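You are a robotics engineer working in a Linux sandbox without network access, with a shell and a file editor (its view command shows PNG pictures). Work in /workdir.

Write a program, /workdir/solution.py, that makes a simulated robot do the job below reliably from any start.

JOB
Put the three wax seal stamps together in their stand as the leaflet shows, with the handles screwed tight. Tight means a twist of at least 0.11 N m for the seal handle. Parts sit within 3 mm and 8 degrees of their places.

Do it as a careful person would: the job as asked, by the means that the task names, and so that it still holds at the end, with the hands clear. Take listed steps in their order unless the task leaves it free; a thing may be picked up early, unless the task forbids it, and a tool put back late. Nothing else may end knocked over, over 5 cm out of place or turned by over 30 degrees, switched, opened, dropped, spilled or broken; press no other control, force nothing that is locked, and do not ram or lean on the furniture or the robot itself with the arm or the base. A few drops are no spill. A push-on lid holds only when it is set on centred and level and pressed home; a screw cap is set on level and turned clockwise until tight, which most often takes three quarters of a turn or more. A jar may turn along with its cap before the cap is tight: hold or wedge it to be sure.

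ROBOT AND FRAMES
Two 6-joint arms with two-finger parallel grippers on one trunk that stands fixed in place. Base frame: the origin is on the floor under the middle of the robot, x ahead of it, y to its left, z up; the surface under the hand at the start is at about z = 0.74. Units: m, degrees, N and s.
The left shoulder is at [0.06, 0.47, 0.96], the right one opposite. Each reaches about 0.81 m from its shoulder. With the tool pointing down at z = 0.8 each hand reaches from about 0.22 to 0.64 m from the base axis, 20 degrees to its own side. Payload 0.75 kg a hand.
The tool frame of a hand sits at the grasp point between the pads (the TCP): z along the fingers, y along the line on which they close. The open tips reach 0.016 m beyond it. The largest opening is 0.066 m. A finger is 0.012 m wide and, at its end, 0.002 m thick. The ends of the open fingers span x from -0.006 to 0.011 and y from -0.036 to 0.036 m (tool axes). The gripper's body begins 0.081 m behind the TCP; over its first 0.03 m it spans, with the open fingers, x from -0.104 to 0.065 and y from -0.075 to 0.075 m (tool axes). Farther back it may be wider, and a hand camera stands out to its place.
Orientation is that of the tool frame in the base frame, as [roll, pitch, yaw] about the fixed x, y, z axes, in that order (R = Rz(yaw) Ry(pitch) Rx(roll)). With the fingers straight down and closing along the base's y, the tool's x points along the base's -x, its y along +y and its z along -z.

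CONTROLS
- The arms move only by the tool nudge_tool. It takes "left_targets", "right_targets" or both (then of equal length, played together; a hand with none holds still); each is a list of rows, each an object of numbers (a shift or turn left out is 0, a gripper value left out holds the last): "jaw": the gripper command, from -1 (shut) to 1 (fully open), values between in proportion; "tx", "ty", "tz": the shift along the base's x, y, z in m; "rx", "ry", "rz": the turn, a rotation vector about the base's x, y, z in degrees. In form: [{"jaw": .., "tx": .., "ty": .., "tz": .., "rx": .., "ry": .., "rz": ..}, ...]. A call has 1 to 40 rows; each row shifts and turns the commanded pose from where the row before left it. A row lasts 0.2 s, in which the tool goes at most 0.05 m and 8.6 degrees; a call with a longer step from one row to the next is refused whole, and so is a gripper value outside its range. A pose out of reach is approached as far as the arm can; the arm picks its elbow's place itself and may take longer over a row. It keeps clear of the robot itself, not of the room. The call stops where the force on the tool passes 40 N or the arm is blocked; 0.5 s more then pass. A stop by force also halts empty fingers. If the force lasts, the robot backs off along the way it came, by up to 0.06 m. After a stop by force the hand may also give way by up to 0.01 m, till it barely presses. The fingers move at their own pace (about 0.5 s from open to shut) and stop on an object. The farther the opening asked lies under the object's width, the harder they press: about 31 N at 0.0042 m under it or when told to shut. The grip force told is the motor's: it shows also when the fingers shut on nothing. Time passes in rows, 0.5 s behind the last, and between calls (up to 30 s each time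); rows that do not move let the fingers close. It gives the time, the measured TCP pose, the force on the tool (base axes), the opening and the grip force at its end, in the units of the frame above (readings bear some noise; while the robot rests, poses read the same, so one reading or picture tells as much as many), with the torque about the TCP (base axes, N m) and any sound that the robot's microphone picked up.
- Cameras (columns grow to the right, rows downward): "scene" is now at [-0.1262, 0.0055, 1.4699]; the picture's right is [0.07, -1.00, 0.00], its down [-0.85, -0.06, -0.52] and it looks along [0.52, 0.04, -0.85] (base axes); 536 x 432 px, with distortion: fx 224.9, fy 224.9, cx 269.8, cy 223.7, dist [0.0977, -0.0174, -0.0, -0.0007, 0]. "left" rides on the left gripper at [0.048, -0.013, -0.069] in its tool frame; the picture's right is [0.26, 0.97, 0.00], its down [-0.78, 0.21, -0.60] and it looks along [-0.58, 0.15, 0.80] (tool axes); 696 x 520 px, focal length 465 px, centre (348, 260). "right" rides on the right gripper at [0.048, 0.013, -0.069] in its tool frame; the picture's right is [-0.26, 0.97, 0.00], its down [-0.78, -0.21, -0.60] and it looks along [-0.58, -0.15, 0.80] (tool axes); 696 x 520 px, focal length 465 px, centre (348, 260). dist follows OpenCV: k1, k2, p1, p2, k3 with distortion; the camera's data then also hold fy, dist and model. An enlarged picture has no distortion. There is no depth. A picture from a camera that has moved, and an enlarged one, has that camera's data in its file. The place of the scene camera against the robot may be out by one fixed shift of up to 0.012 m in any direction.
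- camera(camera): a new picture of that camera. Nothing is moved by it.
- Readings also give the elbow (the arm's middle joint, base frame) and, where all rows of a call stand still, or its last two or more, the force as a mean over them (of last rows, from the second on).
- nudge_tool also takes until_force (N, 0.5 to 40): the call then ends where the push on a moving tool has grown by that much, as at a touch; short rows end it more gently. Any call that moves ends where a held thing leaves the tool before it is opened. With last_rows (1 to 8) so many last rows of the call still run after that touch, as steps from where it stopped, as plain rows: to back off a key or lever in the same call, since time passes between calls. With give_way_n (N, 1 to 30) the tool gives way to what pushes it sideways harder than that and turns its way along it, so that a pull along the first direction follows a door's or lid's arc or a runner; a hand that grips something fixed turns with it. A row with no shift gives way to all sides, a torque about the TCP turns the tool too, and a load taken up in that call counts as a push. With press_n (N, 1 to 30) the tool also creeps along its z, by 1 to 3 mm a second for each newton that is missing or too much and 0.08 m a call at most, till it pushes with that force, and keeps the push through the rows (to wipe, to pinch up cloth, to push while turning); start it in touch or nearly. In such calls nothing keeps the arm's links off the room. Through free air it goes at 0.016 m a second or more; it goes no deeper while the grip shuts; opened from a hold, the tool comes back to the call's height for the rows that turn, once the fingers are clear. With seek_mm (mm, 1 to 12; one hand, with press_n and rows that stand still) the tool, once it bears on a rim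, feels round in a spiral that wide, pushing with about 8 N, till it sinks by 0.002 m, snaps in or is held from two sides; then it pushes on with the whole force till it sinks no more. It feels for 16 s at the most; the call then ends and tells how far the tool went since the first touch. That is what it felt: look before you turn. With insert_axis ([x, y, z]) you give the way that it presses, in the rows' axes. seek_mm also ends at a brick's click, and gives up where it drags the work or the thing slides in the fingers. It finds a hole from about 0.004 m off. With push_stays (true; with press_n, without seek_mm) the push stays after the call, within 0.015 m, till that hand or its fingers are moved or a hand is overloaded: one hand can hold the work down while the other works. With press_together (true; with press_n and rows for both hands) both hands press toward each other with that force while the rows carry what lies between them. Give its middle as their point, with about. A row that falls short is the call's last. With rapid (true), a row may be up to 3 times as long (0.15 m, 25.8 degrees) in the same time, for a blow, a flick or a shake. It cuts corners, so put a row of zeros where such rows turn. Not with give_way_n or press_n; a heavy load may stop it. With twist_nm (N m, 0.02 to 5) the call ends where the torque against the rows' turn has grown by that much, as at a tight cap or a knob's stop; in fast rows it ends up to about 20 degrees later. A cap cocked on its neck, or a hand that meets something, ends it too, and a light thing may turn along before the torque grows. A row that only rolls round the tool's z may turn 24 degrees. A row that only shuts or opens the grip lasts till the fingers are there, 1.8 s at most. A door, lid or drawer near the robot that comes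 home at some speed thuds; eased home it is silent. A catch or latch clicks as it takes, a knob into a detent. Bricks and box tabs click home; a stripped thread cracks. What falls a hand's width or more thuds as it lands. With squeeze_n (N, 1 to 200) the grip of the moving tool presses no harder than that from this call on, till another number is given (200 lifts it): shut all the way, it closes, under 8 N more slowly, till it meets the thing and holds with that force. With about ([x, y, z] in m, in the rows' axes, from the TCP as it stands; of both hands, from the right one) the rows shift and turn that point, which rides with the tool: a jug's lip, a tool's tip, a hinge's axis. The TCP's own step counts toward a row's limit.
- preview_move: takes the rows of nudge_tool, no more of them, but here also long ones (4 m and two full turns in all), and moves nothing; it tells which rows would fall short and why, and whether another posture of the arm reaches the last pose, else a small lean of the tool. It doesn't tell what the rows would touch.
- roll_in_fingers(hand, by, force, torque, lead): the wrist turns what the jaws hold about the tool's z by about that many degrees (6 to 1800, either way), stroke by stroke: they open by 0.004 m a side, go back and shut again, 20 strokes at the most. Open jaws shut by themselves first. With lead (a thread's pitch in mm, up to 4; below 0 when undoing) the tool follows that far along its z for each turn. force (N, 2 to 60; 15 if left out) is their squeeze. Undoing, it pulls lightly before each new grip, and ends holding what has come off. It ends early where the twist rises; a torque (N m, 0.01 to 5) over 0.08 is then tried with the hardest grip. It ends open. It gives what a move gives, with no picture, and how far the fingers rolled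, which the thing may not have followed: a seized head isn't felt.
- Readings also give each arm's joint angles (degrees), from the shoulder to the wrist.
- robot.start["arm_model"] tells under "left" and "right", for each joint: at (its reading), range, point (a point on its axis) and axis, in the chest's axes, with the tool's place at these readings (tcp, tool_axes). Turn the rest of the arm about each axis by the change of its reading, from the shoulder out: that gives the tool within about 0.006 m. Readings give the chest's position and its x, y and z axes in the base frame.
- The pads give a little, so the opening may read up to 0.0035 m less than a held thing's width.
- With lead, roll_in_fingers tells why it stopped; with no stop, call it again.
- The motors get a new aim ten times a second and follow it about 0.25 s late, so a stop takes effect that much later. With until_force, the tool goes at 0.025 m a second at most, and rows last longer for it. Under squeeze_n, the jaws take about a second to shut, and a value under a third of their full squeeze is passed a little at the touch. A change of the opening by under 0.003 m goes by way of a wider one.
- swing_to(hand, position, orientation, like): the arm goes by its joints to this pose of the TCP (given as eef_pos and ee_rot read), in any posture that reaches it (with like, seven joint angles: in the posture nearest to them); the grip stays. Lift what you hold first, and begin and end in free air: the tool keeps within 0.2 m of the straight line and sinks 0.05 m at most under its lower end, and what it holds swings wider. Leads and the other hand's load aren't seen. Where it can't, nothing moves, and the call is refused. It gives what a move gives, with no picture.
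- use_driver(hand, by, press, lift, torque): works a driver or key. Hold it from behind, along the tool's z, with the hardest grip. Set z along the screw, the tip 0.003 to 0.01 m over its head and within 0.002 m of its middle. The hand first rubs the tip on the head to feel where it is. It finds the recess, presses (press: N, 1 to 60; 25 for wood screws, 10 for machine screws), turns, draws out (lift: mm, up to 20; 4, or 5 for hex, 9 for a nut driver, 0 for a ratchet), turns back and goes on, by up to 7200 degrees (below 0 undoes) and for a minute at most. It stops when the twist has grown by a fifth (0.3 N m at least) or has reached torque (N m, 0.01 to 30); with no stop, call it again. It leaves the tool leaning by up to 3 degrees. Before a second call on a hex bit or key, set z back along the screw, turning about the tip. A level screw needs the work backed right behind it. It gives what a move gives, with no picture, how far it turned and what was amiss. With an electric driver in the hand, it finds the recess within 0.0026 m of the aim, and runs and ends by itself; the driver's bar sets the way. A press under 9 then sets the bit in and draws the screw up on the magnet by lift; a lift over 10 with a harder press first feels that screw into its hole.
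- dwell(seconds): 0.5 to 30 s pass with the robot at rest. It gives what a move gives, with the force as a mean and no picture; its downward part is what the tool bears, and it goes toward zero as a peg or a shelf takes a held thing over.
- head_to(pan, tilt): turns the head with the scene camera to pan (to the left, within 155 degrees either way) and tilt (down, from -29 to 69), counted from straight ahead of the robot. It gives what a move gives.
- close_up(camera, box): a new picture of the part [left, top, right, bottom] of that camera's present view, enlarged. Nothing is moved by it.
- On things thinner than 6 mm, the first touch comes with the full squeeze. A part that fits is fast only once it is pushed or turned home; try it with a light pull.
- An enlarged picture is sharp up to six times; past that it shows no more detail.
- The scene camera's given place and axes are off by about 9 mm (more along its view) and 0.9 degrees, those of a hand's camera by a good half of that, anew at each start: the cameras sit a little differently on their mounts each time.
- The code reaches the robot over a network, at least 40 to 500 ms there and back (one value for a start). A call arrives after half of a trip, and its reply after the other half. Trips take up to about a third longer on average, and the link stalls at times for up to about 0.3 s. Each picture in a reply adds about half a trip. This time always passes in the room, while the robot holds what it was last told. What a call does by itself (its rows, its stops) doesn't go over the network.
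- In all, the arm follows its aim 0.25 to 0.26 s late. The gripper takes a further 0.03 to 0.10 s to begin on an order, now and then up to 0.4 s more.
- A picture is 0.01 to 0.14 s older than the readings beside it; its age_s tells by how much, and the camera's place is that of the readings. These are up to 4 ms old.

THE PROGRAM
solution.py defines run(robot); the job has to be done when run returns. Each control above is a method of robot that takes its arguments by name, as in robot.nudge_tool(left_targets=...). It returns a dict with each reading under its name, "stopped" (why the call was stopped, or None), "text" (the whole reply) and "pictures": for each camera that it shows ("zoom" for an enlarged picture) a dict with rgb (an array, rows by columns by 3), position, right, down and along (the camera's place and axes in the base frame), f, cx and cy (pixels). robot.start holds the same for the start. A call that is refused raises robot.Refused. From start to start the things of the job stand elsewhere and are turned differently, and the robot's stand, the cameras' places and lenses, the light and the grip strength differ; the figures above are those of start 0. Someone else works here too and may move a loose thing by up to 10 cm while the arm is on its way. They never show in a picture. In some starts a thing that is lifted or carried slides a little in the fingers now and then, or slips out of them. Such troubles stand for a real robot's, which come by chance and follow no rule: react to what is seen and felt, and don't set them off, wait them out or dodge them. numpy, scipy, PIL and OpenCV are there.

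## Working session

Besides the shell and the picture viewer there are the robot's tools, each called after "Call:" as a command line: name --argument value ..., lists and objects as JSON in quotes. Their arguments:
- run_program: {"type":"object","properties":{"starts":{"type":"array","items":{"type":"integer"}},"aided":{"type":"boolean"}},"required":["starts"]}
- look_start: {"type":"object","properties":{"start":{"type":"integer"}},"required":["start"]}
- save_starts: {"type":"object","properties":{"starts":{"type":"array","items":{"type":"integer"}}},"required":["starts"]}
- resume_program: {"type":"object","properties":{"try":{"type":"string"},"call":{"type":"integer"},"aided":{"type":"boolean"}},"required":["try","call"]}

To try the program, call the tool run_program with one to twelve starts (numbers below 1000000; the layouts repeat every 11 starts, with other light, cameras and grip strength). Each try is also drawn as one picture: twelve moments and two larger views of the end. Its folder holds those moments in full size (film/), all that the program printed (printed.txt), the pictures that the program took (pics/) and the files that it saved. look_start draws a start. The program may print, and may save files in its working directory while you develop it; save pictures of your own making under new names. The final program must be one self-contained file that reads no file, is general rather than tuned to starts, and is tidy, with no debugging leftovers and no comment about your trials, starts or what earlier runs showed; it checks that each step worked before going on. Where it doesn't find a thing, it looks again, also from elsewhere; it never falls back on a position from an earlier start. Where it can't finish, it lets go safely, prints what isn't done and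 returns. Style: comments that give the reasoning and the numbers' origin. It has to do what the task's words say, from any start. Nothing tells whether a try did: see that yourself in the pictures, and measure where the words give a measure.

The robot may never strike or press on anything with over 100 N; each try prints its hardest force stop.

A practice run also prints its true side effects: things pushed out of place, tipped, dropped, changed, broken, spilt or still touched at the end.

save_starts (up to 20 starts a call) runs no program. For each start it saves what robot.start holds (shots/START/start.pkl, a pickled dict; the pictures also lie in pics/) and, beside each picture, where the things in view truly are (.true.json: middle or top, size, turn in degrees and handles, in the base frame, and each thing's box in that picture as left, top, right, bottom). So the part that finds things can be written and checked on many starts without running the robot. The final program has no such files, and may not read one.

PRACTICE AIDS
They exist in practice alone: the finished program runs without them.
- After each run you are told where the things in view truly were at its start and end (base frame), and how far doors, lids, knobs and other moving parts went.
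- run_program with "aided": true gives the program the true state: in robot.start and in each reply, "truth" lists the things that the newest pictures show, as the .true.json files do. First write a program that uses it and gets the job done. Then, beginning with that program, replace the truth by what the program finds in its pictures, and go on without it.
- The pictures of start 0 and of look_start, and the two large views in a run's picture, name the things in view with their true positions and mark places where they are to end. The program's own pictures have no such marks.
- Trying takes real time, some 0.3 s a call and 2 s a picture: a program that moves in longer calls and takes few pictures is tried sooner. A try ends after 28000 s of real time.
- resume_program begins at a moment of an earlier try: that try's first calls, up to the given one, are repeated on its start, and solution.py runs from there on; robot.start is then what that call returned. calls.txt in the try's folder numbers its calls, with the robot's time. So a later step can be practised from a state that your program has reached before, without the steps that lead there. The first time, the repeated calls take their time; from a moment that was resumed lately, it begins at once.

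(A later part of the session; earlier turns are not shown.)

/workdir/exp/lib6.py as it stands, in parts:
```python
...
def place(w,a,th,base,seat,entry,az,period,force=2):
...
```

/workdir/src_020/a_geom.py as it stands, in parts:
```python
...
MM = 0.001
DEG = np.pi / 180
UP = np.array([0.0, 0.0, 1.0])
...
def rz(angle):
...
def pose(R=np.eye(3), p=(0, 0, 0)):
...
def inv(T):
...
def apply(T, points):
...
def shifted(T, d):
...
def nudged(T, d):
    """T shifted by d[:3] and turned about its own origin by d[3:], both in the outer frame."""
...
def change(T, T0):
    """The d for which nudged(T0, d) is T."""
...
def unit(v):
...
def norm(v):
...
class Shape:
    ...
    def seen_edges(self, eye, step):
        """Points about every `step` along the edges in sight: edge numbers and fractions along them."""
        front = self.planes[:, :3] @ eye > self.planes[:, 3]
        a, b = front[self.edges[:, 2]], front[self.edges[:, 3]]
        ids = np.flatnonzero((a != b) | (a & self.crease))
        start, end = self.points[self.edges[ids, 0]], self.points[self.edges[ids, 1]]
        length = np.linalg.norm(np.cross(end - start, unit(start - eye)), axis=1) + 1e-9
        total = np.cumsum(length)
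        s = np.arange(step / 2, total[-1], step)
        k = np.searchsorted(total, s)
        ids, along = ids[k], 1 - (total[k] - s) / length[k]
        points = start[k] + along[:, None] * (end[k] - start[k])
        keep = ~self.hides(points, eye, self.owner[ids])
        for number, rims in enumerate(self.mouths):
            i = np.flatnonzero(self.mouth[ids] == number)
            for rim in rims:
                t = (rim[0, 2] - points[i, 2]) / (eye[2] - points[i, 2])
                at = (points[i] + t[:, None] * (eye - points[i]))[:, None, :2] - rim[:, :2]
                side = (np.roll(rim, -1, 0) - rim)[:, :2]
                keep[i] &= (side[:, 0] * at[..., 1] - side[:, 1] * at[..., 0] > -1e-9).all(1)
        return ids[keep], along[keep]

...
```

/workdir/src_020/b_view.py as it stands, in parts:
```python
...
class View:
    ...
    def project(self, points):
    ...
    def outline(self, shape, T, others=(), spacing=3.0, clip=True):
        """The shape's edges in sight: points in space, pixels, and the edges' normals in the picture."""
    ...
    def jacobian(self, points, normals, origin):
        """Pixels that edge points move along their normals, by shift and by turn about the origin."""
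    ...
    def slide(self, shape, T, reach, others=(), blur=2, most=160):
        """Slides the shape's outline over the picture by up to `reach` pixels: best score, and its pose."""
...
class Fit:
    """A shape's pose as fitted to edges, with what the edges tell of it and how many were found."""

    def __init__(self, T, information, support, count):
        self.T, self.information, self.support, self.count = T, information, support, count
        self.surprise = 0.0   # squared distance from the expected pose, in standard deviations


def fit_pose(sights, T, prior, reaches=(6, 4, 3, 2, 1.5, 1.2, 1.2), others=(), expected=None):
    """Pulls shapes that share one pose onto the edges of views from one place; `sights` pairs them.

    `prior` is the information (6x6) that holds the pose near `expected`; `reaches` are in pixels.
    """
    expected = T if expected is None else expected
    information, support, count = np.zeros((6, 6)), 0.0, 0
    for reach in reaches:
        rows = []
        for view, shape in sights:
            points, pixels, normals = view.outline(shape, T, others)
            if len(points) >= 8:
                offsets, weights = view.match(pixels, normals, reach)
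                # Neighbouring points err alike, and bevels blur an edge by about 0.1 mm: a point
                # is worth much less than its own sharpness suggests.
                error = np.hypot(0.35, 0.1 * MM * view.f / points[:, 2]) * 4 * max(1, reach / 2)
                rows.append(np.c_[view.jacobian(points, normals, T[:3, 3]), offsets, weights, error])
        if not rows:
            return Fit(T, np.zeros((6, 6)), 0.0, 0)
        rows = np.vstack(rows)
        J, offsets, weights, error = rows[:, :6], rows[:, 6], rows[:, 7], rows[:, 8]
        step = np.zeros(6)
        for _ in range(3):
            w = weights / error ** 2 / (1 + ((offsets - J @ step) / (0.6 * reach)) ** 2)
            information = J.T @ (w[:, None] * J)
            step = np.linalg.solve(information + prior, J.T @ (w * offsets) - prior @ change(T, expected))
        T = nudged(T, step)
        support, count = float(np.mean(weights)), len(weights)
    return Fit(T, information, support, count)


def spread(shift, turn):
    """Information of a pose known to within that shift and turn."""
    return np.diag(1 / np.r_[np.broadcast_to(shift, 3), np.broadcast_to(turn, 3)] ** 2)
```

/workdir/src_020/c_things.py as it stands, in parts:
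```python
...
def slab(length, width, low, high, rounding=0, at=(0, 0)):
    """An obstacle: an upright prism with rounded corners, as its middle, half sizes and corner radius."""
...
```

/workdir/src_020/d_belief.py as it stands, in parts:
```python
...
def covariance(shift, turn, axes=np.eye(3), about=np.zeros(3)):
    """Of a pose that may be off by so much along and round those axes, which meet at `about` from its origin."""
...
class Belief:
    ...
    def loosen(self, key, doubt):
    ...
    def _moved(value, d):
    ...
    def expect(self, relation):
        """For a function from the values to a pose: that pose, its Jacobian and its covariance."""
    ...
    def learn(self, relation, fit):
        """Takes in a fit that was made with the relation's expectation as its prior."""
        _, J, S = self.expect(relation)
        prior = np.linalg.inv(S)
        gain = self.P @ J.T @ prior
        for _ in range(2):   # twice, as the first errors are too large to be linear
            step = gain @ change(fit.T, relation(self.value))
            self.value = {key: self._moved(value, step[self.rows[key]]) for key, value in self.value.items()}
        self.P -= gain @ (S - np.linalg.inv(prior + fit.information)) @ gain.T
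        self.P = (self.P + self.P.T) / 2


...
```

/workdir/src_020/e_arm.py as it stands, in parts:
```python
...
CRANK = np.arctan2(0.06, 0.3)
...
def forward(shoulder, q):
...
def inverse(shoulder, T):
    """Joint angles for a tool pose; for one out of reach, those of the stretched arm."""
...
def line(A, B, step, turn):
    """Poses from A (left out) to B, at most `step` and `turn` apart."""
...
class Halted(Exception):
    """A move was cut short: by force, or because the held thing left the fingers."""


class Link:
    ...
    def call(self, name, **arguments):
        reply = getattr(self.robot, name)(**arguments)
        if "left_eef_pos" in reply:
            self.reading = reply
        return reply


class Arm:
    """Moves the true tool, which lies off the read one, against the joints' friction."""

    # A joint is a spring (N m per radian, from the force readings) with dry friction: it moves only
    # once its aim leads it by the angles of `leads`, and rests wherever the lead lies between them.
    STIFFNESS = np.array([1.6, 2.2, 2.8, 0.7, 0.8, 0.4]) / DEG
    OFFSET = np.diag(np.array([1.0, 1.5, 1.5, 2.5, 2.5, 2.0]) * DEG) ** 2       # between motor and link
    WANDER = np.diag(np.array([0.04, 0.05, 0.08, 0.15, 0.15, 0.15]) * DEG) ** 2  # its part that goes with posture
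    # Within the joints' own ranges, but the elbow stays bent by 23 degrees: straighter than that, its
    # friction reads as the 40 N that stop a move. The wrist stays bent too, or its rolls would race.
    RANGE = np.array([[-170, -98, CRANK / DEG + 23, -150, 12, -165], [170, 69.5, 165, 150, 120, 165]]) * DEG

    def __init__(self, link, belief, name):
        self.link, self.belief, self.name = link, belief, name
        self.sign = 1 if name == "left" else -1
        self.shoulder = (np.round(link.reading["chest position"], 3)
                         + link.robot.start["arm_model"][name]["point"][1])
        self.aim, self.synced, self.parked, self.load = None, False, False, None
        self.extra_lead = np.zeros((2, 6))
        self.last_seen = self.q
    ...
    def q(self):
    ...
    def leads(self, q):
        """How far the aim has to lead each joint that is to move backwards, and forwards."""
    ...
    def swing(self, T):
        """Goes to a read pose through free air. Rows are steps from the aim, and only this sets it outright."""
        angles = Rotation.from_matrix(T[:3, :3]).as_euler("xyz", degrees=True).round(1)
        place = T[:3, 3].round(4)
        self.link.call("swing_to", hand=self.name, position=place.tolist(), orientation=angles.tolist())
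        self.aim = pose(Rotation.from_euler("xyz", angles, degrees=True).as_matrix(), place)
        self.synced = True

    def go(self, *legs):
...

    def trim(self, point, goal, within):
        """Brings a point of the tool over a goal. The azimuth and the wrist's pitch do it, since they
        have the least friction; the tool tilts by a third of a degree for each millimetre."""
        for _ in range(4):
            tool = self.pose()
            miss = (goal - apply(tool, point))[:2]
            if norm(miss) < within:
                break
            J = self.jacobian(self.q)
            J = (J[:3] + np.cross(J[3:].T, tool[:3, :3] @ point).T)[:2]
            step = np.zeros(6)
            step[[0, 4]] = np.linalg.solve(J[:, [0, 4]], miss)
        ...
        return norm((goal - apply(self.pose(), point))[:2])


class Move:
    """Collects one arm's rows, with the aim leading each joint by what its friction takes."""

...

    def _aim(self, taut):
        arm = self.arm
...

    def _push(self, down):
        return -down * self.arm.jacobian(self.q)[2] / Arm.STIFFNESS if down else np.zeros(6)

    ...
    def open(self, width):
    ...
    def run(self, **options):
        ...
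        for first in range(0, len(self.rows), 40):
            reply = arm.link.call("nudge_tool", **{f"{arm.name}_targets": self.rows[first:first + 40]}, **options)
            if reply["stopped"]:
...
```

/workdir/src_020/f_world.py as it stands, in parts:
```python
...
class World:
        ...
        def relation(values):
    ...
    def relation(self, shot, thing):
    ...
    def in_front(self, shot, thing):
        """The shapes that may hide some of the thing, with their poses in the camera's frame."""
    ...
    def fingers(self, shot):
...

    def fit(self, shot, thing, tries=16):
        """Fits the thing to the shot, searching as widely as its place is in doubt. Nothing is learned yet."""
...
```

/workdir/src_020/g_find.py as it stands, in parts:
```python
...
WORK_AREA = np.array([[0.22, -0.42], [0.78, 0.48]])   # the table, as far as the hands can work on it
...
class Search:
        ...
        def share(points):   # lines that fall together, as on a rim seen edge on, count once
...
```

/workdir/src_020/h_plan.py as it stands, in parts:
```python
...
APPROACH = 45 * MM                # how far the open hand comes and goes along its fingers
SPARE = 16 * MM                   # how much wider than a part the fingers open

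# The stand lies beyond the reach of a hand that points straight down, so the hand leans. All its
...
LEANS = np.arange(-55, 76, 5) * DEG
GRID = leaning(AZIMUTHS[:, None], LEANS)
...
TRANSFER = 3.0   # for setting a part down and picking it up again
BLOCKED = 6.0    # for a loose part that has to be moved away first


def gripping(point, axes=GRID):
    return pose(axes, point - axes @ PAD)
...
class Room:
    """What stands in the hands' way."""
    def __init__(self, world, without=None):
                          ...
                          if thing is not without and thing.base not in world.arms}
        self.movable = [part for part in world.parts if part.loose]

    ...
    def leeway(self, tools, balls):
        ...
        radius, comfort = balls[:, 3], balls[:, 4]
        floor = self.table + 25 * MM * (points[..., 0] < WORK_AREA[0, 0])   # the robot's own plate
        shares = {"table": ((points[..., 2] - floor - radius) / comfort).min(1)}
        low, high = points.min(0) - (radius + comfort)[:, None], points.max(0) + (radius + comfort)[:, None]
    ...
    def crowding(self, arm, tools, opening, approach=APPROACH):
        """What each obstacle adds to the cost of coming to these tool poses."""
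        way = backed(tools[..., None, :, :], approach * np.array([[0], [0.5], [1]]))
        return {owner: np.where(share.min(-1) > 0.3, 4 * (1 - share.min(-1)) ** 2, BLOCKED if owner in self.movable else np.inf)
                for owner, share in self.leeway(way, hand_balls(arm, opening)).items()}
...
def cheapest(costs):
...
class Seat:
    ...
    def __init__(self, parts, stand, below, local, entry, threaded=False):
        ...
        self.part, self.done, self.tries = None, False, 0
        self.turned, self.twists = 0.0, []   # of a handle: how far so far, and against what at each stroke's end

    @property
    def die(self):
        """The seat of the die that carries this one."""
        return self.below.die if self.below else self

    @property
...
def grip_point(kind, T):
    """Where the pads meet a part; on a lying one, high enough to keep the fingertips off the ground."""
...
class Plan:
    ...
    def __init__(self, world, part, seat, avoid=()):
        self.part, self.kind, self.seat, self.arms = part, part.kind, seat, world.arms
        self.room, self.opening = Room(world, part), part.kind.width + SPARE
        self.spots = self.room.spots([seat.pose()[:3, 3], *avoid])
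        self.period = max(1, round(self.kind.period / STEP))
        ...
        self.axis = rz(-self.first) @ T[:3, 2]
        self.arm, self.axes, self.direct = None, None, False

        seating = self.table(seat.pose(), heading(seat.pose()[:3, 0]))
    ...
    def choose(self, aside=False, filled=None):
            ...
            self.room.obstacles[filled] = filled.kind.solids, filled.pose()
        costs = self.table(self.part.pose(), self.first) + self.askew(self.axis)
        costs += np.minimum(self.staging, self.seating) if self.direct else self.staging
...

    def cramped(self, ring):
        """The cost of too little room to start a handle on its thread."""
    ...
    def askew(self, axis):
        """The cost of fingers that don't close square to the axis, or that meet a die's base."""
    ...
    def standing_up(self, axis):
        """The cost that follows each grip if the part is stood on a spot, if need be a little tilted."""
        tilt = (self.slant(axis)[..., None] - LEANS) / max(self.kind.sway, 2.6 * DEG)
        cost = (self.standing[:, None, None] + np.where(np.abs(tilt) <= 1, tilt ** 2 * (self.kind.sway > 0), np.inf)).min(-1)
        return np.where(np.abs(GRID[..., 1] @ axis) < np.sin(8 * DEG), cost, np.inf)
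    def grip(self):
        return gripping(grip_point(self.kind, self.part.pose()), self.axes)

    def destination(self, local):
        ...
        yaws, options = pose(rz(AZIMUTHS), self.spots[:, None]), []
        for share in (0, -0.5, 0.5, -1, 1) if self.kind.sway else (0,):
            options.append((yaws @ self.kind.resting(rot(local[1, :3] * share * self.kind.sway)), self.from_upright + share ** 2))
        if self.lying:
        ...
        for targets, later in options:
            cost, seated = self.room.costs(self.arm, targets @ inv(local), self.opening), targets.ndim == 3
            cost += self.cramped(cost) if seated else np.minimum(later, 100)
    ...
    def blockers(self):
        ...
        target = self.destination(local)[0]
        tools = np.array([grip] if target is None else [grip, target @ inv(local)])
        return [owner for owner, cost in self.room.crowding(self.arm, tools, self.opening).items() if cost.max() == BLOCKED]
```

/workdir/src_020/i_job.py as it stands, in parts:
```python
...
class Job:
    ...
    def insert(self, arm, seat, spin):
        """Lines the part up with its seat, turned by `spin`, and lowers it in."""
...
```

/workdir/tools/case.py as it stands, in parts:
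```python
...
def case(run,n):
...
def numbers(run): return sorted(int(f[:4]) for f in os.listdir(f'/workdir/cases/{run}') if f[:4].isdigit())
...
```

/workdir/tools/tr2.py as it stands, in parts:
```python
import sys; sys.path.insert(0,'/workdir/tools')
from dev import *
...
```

```bash
cd /workdir && python3 - <<'EOF'
import re
def sub(path, old, new, count=1):
    s=open(path).read(); assert s.count(old)>=1,(path,old[:60]); 
    if count==1: assert s.count(old)==1,(path,old[:60],s.count(old))
    open(path,'w').write(s.replace(old,new))

# ---- geometry: grazing creases
sub('src/a_geom.py','''        front = self.planes[:, :3] @ eye > self.planes[:, 3]
        a, b = front[self.edges[:, 2]], front[self.edges[:, 3]]
        ids = np.flatnonzero((a != b) | (a & self.crease))
''','''        facing = (self.planes[:, :3] @ eye - self.planes[:, 3]) / norm(eye)
        a, b = facing[self.edges[:, 2]], facing[self.edges[:, 3]]
        # On a face that is seen nearly edge on, a crease can't be told from the outline beside it.
        ids = np.flatnonzero(((a > 0) != (b > 0)) | (self.crease & (np.minimum(a, b) > 0.08)))
''')

# ---- fits as measurements
sub('src/b_view.py','''    """A shape's pose as fitted to edges, with what the edges tell of it and how many were found."""

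    def __init__(self, T, information, support, count):
        self.T, self.information, self.support, self.count = T, information, support, count
        self.surprise = 0.0   # squared distance from the expected pose, in standard deviations
''','''    """A shape's pose T as fitted to edges, `count` points of them, of which the share `support` was found.

    By the edges alone the pose lies `shift` off the expected one, with the covariance `doubt`.
    """

    def __init__(self, T, support=0.0, count=0, shift=np.zeros(6), doubt=np.eye(6)):
        self.T, self.support, self.count, self.shift, self.doubt = T, support, count, shift, doubt
        self.surprise = 0.0   # the squared shift, in standard deviations
''')
sub('src/b_view.py','''    information, support, count = np.zeros((6, 6)), 0.0, 0
    for reach''','''    for reach''')
sub('src/b_view.py','''            return Fit(T, np.zeros((6, 6)), 0.0, 0)''','''            return Fit(T)''')
sub('src/b_view.py','''        support, count = float(np.mean(weights)), len(weights)
    return Fit(T, information, support, count)


def spread(shift, turn):
    """Information of a pose known to within that shift and turn."""
    return np.diag(1 / np.r_[np.broadcast_to(shift, 3), np.broadcast_to(turn, 3)] ** 2)
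''','''    doubt = np.linalg.inv(information + np.eye(6))   # a metre or a radian, where the edges tell nothing
    return Fit(T, float(np.mean(weights)), len(weights), doubt @ (information + prior) @ change(T, expected), doubt)
''')
sub('src/d_belief.py','''        """Takes in a fit that was made with the relation's expectation as its prior."""
        _, J, S = self.expect(relation)
        prior = np.linalg.inv(S)
        gain = self.P @ J.T @ prior
        for _ in range(2):   # twice, as the first errors are too large to be linear
            step = gain @ change(fit.T, relation(self.value))
            self.value = {key: self._moved(value, step[self.rows[key]]) for key, value in self.value.items()}
        self.P -= gain @ (S - np.linalg.inv(prior + fit.information)) @ gain.T
''','''        """Takes in a fit of the relation's pose."""
        T, J, S = self.expect(relation)
        link, weight = self.P @ J.T, np.linalg.inv(S + fit.doubt)
        learned = nudged(T, S @ weight @ fit.shift)
        for _ in range(2):   # twice, as the first errors are too large to be linear
            step = link @ np.linalg.solve(S, change(learned, relation(self.value)))
            self.value = {key: self._moved(value, step[self.rows[key]]) for key, value in self.value.items()}
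        self.P -= link @ weight @ link.T
''')

s=open('src/f_world.py').read()
i=s.index('    def fit(self, shot, thing')
s=s[:i]+'''    def fit(self, shot, thing, tries):
        """Fits the thing to the shot, searching a little more widely than its place is in doubt."""
        T, _, known = self.belief.expect(self.relation(shot, thing))
        view, others = shot.view, self.in_front(shot, thing)
        points = view.outline(thing.shape, T, others, spacing=8)[0]
        if len(points) < 6:
            return Fit(T)
        middle = points.mean(0)
        S = known + covariance(1.5 * MM, 1.5 * DEG, about=middle - T[:3, 3])
        starts = [T]
        if tries:
            # Poses are drawn that differ in all but their place in the picture, which the slide finds.
            H = view.jacobian(np.array([middle, middle]), np.eye(2), T[:3, 3])
            reach = 3.5 * np.sqrt(np.linalg.eigvalsh(H @ S @ H.T)[-1]) + 3
            gain = S @ H.T @ np.linalg.inv(H @ S @ H.T + 0.01 * np.eye(2))
            draws = np.random.default_rng(0).standard_normal((tries, 6)) @ np.linalg.cholesky(S).T
            on_thing, found = apply(inv(T), middle), []
            for d in np.vstack([np.zeros(6), draws]):
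                d = d - gain @ H @ d
                score, slid = view.slide(thing.shape, nudged(T, d), reach, others, blur=3)
                ray = unit(apply(slid, on_thing))
                start = nudged(T, d + gain @ (view.project(ray) - view.project(middle)))
                here = apply(start, on_thing)
                found.append((score, shifted(start, ray * norm(here) - here)))
            starts += [start for _, start in sorted(found, key=lambda f: -f[0])[:2 + tries // 16]]
        fits = [fit_pose([(view, thing.shape)], start, np.linalg.inv(S), others=others, expected=T) for start in starts]
        for fit in fits:
            fit.doubt = fit.doubt + self.slack(thing.kind, T, middle)
            fit.surprise = float(fit.shift @ np.linalg.solve(known + fit.doubt, fit.shift))
        return max(fits, key=lambda fit: fit.support - 0.002 * fit.surprise)

    @staticmethod
    def slack(kind, T, middle):
        """What no number of edge points takes from a fit's doubt. Bevels and gloss make a part look up to
        1 % larger or smaller, that is, nearer or farther. A round part's spin doesn't show at all."""
        side, turn, depth = (0.12 * MM, 0.5 * DEG, 0.008) if kind.width else (0.3 * MM, 0.25 * DEG, 0.0025)
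        doubt = covariance(side, turn, about=middle - T[:3, 3])
        doubt[:3, :3] += np.outer(depth * middle, depth * middle)
        return doubt + covariance(0, [0, 0, 1], T[:3, :3]) * bool(kind.width and not kind.period)

    def see(self, shot, thing, least=0.3, tries=16):
        """Learns from the shot where the thing is. False if it isn't where it may be, None if that is out of sight."""
        fit = self.fit(shot, thing, tries)
        if fit.support < least or fit.count < 20:
            return False if fit.count >= 50 and fit.support < least / 2 else None
        if fit.surprise > 12:   # beyond chance: the thing has been nudged, or the arm has given
            self.belief.loosen(thing, covariance(0.7 * MM, 0.4 * DEG))
            if shot.arm:
                self.belief.loosen((shot.arm.name, "wander"), Arm.WANDER)
        self.belief.learn(self.relation(shot, thing), fit)
        return True
'''
open('src/f_world.py','w').write(s)
sub('src/e_arm.py','np.array([1.0, 1.5, 1.5, 2.5, 2.5, 2.0]) * DEG) ** 2 ','np.array([1.0, 1.5, 1.5, 2.5, 2.5, 3.5]) * DEG) ** 2 ')
EOF
grep -n "spread\|information" src/*.py
cat > tools/c4.py <<'EOF'
from case import *
for run in sys.argv[1:]:
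  for n in numbers(run):
    job,w,shot,th,c=case(run,n)
    if th is not w.stand or n>24: continue
    T0=w.relation(shot,th)(w.belief.value); C=shot.camera(w.belief.value)
    if n<20:
      for a in w.arms:
        r=w.belief.rows[a.name,'offset']; 
        if w.belief.P[r,r][5,5]>(1.9*DEG)**2: w.belief.P[r.start+5,r.start+5]=(3.5*DEG)**2
    o=[]
    for tries in (16,48,96):
        t=time.time(); f=w.fit(shot,th,tries); o.append('%d: %.2f n%d sur %.0f %.1fs'%(tries,f.support,f.count,f.surprise,time.time()-t))
    print(run,n,shot.arm.name[0],o,(change(C@f.T,C@T0)*U).round(1))
EOF
cd tools && python3 c4.py 020_start6 020_start1 020_start2 020_start9
```

```text
src/b_view.py:182:    `prior` is the information (6x6) that holds the pose near `expected`; `reaches` are in pixels.
src/b_view.py:202:            information = J.T @ (w[:, None] * J)
src/b_view.py:203:            step = np.linalg.solve(information + prior, J.T @ (w * offsets) - prior @ change(T, expected))
src/b_view.py:205:    doubt = np.linalg.inv(information + np.eye(6))   # a metre or a radian, where the edges tell nothing
src/b_view.py:206:    return Fit(T, float(np.mean(weights)), len(weights), doubt @ (information + prior) @ change(T, expected), doubt)
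020_start6 13 l ['16: 0.75 n560 sur 14 0.4s', '48: 0.75 n559 sur 14 0.5s', '96: 0.75 n559 sur 14 0.9s'] [-5.6 19.8  3.1 -3.3 -0.8  7. ]
020_start6 14 l ['16: 0.27 n686 sur 5 0.4s', '48: 0.62 n679 sur 12 0.6s', '96: 0.62 n679 sur 12 0.9s'] [ 5.8 23.6  6.9 -2.4  0.2  7.7]
020_start6 15 r ['16: 0.75 n573 sur 12 0.4s', '48: 0.75 n573 sur 12 0.6s', '96: 0.75 n573 sur 12 0.9s'] [-0.3 34.3  6.7 -0.7 -3.4  2.2]
020_start6 17 r ['16: 0.72 n548 sur 7 0.2s', '48: 0.72 n548 sur 7 0.3s', '96: 0.72 n548 sur 7 0.5s'] [-0.9 -3.1  1.  -0.3 -1.  -0.3]
020_start6 24 l ['16: 0.61 n545 sur 18 0.3s', '48: 0.61 n545 sur 18 0.4s', '96: 0.61 n545 sur 18 0.8s'] [ 1.7 -0.6  2.6 -0.8 -2.1  0.8]
020_start1 13 l ['16: 0.68 n629 sur 5 0.3s', '48: 0.68 n629 sur 5 0.5s', '96: 0.68 n629 sur 5 0.6s'] [  4.6 -14.5   0.8  -3.7   0.3  -2.2]
020_start1 15 l ['16: 0.59 n518 sur 4 0.2s', '48: 0.59 n518 sur 4 0.2s', '96: 0.59 n518 sur 4 0.4s'] [-3.4 -1.1 -0.9 -0.1  0.1 -0.4]
020_start1 17 r ['16: 0.79 n513 sur 1 0.3s', '48: 0.79 n513 sur 1 0.3s', '96: 0.79 n513 sur 1 0.6s'] [ 6.2  5.7  1.2  2.1  0.3 -2.1]
020_start1 19 r ['16: 0.73 n596 sur 1 0.2s', '48: 0.73 n596 sur 1 0.3s', '96: 0.73 n596 sur 1 0.4s'] [ 0.5 -0.   0.6 -0.1 -0.4 -0.1]
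020_start1 24 l ['16: 0.57 n207 sur 2 0.4s', '48: 0.57 n207 sur 2 0.7s', '96: 0.57 n207 sur 2 1.1s'] [ 0.1 -0.2  1.  -0.2 -0.5 -0.2]
020_start2 13 l ['16: 0.68 n594 sur 4 0.3s', '48: 0.68 n594 sur 4 0.5s', '96: 0.68 n594 sur 4 0.7s'] [12.2  3.8  5.9  2.2 -3.7 -1.4]
020_start2 15 l ['16: 0.61 n629 sur 4 0.2s', '48: 0.61 n629 sur 4 0.2s', '96: 0.61 n629 sur 4 0.4s'] [-0.4 -3.   0.3  0.   0.1 -0.2]
020_start2 17 r ['16: 0.73 n607 sur 5 0.3s', '48: 0.73 n607 sur 5 0.4s', '96: 0.73 n607 sur 5 0.7s'] [10.6  4.  -0.9  1.1  0.8 -2.8]
020_start2 19 r ['16: 0.71 n532 sur 2 0.2s', '48: 0.71 n532 sur 2 0.3s', '96: 0.71 n532 sur 2 0.4s'] [-1.5  1.5 -0.5 -0.1  0.2 -0.1]
020_start9 13 l ['16: 0.74 n584 sur 3 0.3s', '48: 0.74 n584 sur 3 0.3s', '96: 0.74 n584 sur 3 0.6s'] [ 10.2 -16.1   1.1  -1.    0.   -1.5]
020_start9 15 l ['16: 0.68 n467 sur 1 0.2s', '48: 0.68 n467 sur 1 0.3s', '96: 0.68 n467 sur 1 0.4s'] [-0.3  0.  -0.9  0.2  0.  -0. ]
020_start9 17 r ['16: 0.74 n529 sur 3 0.3s', '48: 0.74 n529 sur 3 0.4s', '96: 0.74 n529 sur 3 0.6s'] [  8.5 -18.9  -1.9  -2.1   0.7  -1.4]
020_start9 19 r ['16: 0.76 n466 sur 1 0.2s', '48: 0.76 n466 sur 1 0.2s', '96: 0.76 n466 sur 1 0.4s'] [-0.6  1.6 -0.9 -0.1  0.1  0.1]
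```

```bash
cd /workdir && cat > tools/ed.py <<'EOF'
def sub(path, old, new):
    path='/workdir/'+path
    s=open(path).read(); assert s.count(old)==1,(path,old[:70],s.count(old))
    open(path,'w').write(s.replace(old,new))
def between(path, a, b, new):
    """replaces from the start of a up to (not including) b"""
    path='/workdir/'+path
    s=open(path).read(); assert s.count(a)==1,(path,a,s.count(a)); i=s.index(a); j=s.index(b,i+1) if b else len(s)
    open(path,'w').write(s[:i]+new+s[j:])
EOF
python3 - <<'EOF'
import sys; sys.path.insert(0,'/workdir/tools')
from ed import *
A='src/e_arm.py'
sub(A,'''    """A move was cut short: by force, or because the held thing left the fingers."""''',
'''    """A move was refused or cut short: by force, by the arm's reach, or as the held thing left the fingers."""''')
sub(A,'''        reply = getattr(self.robot, name)(**arguments)
''','''        try:
            reply = getattr(self.robot, name)(**arguments)
        except self.robot.Refused as refusal:
            raise Halted(f"{name} was refused: {refusal}") from None
''')
sub(A,'''    # Within the joints' own ranges, but the elbow stays bent by 23 degrees: straighter than that, its
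    # friction reads as the 40 N that stop a move. The wrist stays bent too, or its rolls would race.
    RANGE = np.array([[-170, -98, CRANK''','''    # Within the joints' own ranges, but the elbow stays bent by 23 degrees: straighter than that, its
    # friction reads as the 40 N that stop a move. The wrist stays bent too, or its rolls would race,
    # and the upper arm doesn't lean far back, where it would meet the wall.
    RANGE = np.array([[-170, -24, CRANK''')
sub(A,'''        self.link.call("swing_to", hand=self.name, position=place.tolist(), orientation=angles.tolist())
        self.aim = pose(Rotation.from_euler("xyz", angles, degrees=True).as_matrix(), place)
        self.synced = True
''','''        self.check(self.link.call("swing_to", hand=self.name, position=place.tolist(), orientation=angles.tolist()))
        self.aim = pose(Rotation.from_euler("xyz", angles, degrees=True).as_matrix(), place)
        self.synced = True

    def check(self, reply):
        """A move that falls short leaves the aim about where the tool is, so that it has to be set anew."""
        fault = reply["stopped"] or next((key for key in reply if "out of reach" in key), None)
        if fault:
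            self.aim, self.synced = forward(self.shoulder, self.q), False
            raise Halted(fault)
''')
between(A,'    def trim(self','class Move','''    def trim(self, point, goal):
        """Brings a point of the tool over a goal. The azimuth and the wrist's pitch do it, since they
        have the least friction; the tool tilts by a third of a degree for each millimetre."""
        aim = self.q + self.leads(self.q).mean(0)   # no joint is about to move
        step = np.zeros(6)
        for turn in range(7):
            tool = self.pose()
            miss = (goal - apply(tool, point))[:2]
            if turn and norm(miss) < (0.25 + 0.05 * turn) * MM:
                break
            J = self.jacobian(self.q)
            J = (J[:3] + np.cross(J[3:].T, tool[:3, :3] @ point).T)[:2]
            step[[0, 4]] = np.linalg.solve(J[:, [0, 4]], miss).clip(-2 * DEG, 2 * DEG)
            aim += 0.8 * step if turn else step
            # The arm follows small changes of its aim in steps of over a millimetre. A jog of the
            # shoulder's aim, too small to move that joint, makes it take up the rest.
            Move(self).aim_at(aim - [0, 0.7 * DEG, 0, 0, 0, 0]).aim_at(aim).run()

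    def sinking(self):
        """How the tool moves for each radian of the shoulder: mostly down, and a little inward."""
        return self.jacobian(self.q)[:3, 1]

    def sink(self, depth):
        """Lowers the tool by the shoulder alone, so that friction keeps the other joints as they are trimmed.
        It ends that far down, or bearing on something with the 3 N that two idle steps build up."""
        aim, goal, idle = inverse(self.shoulder, self.aim), self.pose()[2, 3] - depth, 0
        aim[1] = self.q[1] + self.leads(self.q)[1, 1]
        while idle < 2 and self.pose()[2, 3] > goal:
            height = self.pose()[2, 3]
            aim[1] -= 4 * MM / self.sinking()[2]
            Move(self).aim_at(aim).run()
            idle = idle + 1 if height - self.pose()[2, 3] < 1.5 * MM else 0


''')
between(A,'    def _aim(self, taut)','    def _push','''    def aim_at(self, q):
        arm = self.arm
        for T in line(arm.aim, forward(arm.shoulder, q), 0.049, 8.55 * DEG):
            d = change(T, arm.aim)
            d = np.r_[d[:3].round(4), (d[3:] / DEG).round(2)]   # as the robot rounds them
            arm.aim = nudged(arm.aim, np.r_[d[:3], d[3:] * DEG])
            self.rows.append(dict(zip(("tx", "ty", "tz", "rx", "ry", "rz"), d.tolist())))
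        return self

    def _aim(self, taut):
        back, ahead = self.arm.leads(self.q)
        self.aim_at(self.q + back + taut * (ahead - back) + self.push)

''')
between(A,'            reply = arm.link.call("nudge_tool"',None,'''            arm.check(arm.link.call("nudge_tool", **{f"{arm.name}_targets": self.rows[first:first + 40]}, **options))
''')
EOF
```

```text
(no output)
```

```bash
cd /workdir && python3 - <<'EOF'
import sys; sys.path.insert(0,'/workdir/tools')
from ed import *
A='src/e_arm.py'
sub(A,'''            aim[1] -= 4 * MM / self.sinking()[2]
            Move(self).aim_at(aim).run()
            idle = idle + 1 if height - self.pose()[2, 3] < 1.5 * MM else 0
''','''            step = np.clip(height - goal + MM, 2.5 * MM, 4 * MM)
            aim[1] -= step / self.sinking()[2]
            Move(self).aim_at(aim).run()
            idle = idle + 1 if height - self.pose()[2, 3] < step / 3 else 0
''')
H='src/h_plan.py'
sub(H,'''        self.movable = [part''','''        self.obstacles["robot"] = np.array([slab(420, 2000, 0, 830)]), np.eye(4)   # as far as it keeps its arms off
        self.movable = [part''')
sub(H,'''        floor = self.table + 25 * MM * (points[..., 0] < WORK_AREA[0, 0])   # the robot's own plate
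        shares = {"table": ((points[..., 2] - floor - radius) / comfort).min(1)}''','''        shares = {"table": ((points[..., 2] - self.table - radius) / comfort).min(1)}''')
sub(H,'''np.where(share.min(-1) > 0.3, 4''','''np.where(share.min(-1) > 0.2, 4''')
sub(H,'''SPARE = 16 * MM                   # how much wider than a part the fingers open
''','''SPARE = 16 * MM                   # how much wider than a part the fingers open where there is room
''')
sub(H,'''BLOCKED = 6.0    # for a loose part that has to be moved away first
''','''BLOCKED = 6.0    # for a loose part that has to be moved away first
# Ways to take hold: how much wider than the part the fingers open, how far above the best place, and the cost.
HOLDS = [(SPARE, 0, 0), (7 * MM, 0, 1.5), (7 * MM, 3 * MM, 3.0)]
''')
sub(H,'''        self.room, self.opening = Room(world, part), part.kind.width + SPARE
''','''        self.room = Room(world, part)
''')
sub(H,'''        self.arm, self.axes, self.direct = None, None, False
''','''        self.sway = 0 if self.upright else self.kind.sway
        self.arm, self.axes, self.spare, self.rise, self.direct = None, None, SPARE, 0, False
''')
between(H,'        costs = self.table(self.part.pose(), self.first) + self.askew','    def cramped','''        costs = np.array([self.table(self.part.pose(), self.first, spare, rise) + cost for spare, rise, cost in HOLDS])
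        costs += self.askew(self.axis) + (np.minimum(self.staging, self.seating) if self.direct else self.staging)
        self.room.obstacles.pop(filled, None)
        for arm, axes in self.part.failed_grips:   # a grip that has failed is avoided, with those within 15 degrees
            costs[:, self.arms.index(arm)] += 2 * np.exp(10 * (np.sum(rz(self.first) @ GRID * axes, (2, 3)) - 3))
        hold, arm, azimuth, lean = cheapest(costs)
        self.arm, self.axes = self.arms[arm], rz(self.first) @ GRID[azimuth, lean]
        self.spare, self.rise, _ = HOLDS[hold]
        return costs.min()

    def table(self, T, first=0.0, spare=SPARE, rise=0.0):
        """The cost of each arm's grips on the part at T. At a middling lean the camera sees most."""
        tools = gripping(grip_point(self.kind, T) + UP * rise, rz(first) @ GRID)
        costs = np.array([self.room.costs(arm, tools, self.kind.width + spare) for arm in self.arms])
        return costs + ((LEANS - 25 * DEG) / (50 * DEG)) ** 2

''')
sub(H,'''max(self.kind.sway, 2.6 * DEG)''','''max(self.sway, 2.6 * DEG)''')
sub(H,'''tilt ** 2 * (self.kind.sway > 0)''','''tilt ** 2 * (self.sway > 0)''')
sub(H,'''        return gripping(grip_point(self.kind, self.part.pose()), self.axes)''','''        return gripping(grip_point(self.kind, self.part.pose()) + UP * self.rise, self.axes)''')
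sub(H,'''if self.kind.sway else (0,):''','''if self.sway else (0,):''')
sub(H,'''share * self.kind.sway)),''','''share * self.sway)),''')
sub(H,'''self.room.costs(self.arm, targets @ inv(local), self.opening), targets.ndim == 3''','''self.room.costs(self.arm, targets @ inv(local), self.kind.width + SPARE), targets.ndim == 3''')
between(H,'        tools = np.array([grip] if target',None,'''        stations = [(grip, self.spare)] + ([] if target is None else [(target @ inv(local), SPARE)])
        return [owner for tool, spare in stations
                for owner, cost in self.room.crowding(self.arm, tool, self.kind.width + spare).items() if cost == BLOCKED]
''')
sub(H,'''        self.turned, self.twists = 0.0, []   # of a handle: how far so far, and against what at each stroke's end

    @property
    def die(self):
        """The seat of the die that carries this one."""
        return self.below.die if self.below else self
''','''        self.turned = 0.0   # how far a handle has been screwed
        self.stack = [self] + (below.stack if below else [])   # this seat and those under it
        self.die = self.stack[-1]
''')
EOF
grep -n "opening" src/h_plan.py | head -20
```

```text
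27:def hand_balls(arm, opening):
38:        balls += [(x, side * (y + opening / MM / 2), z, 0) for x, y in skin for side in (1, -1)]
83:    def crowding(self, arm, tools, opening, approach=APPROACH):
87:                for owner, share in self.leeway(way, hand_balls(arm, opening)).items()}
89:    def costs(self, arm, tools, opening, approach=APPROACH):
95:            cost[able] += sum(self.crowding(arm, tools[able], opening, approach).values())
```

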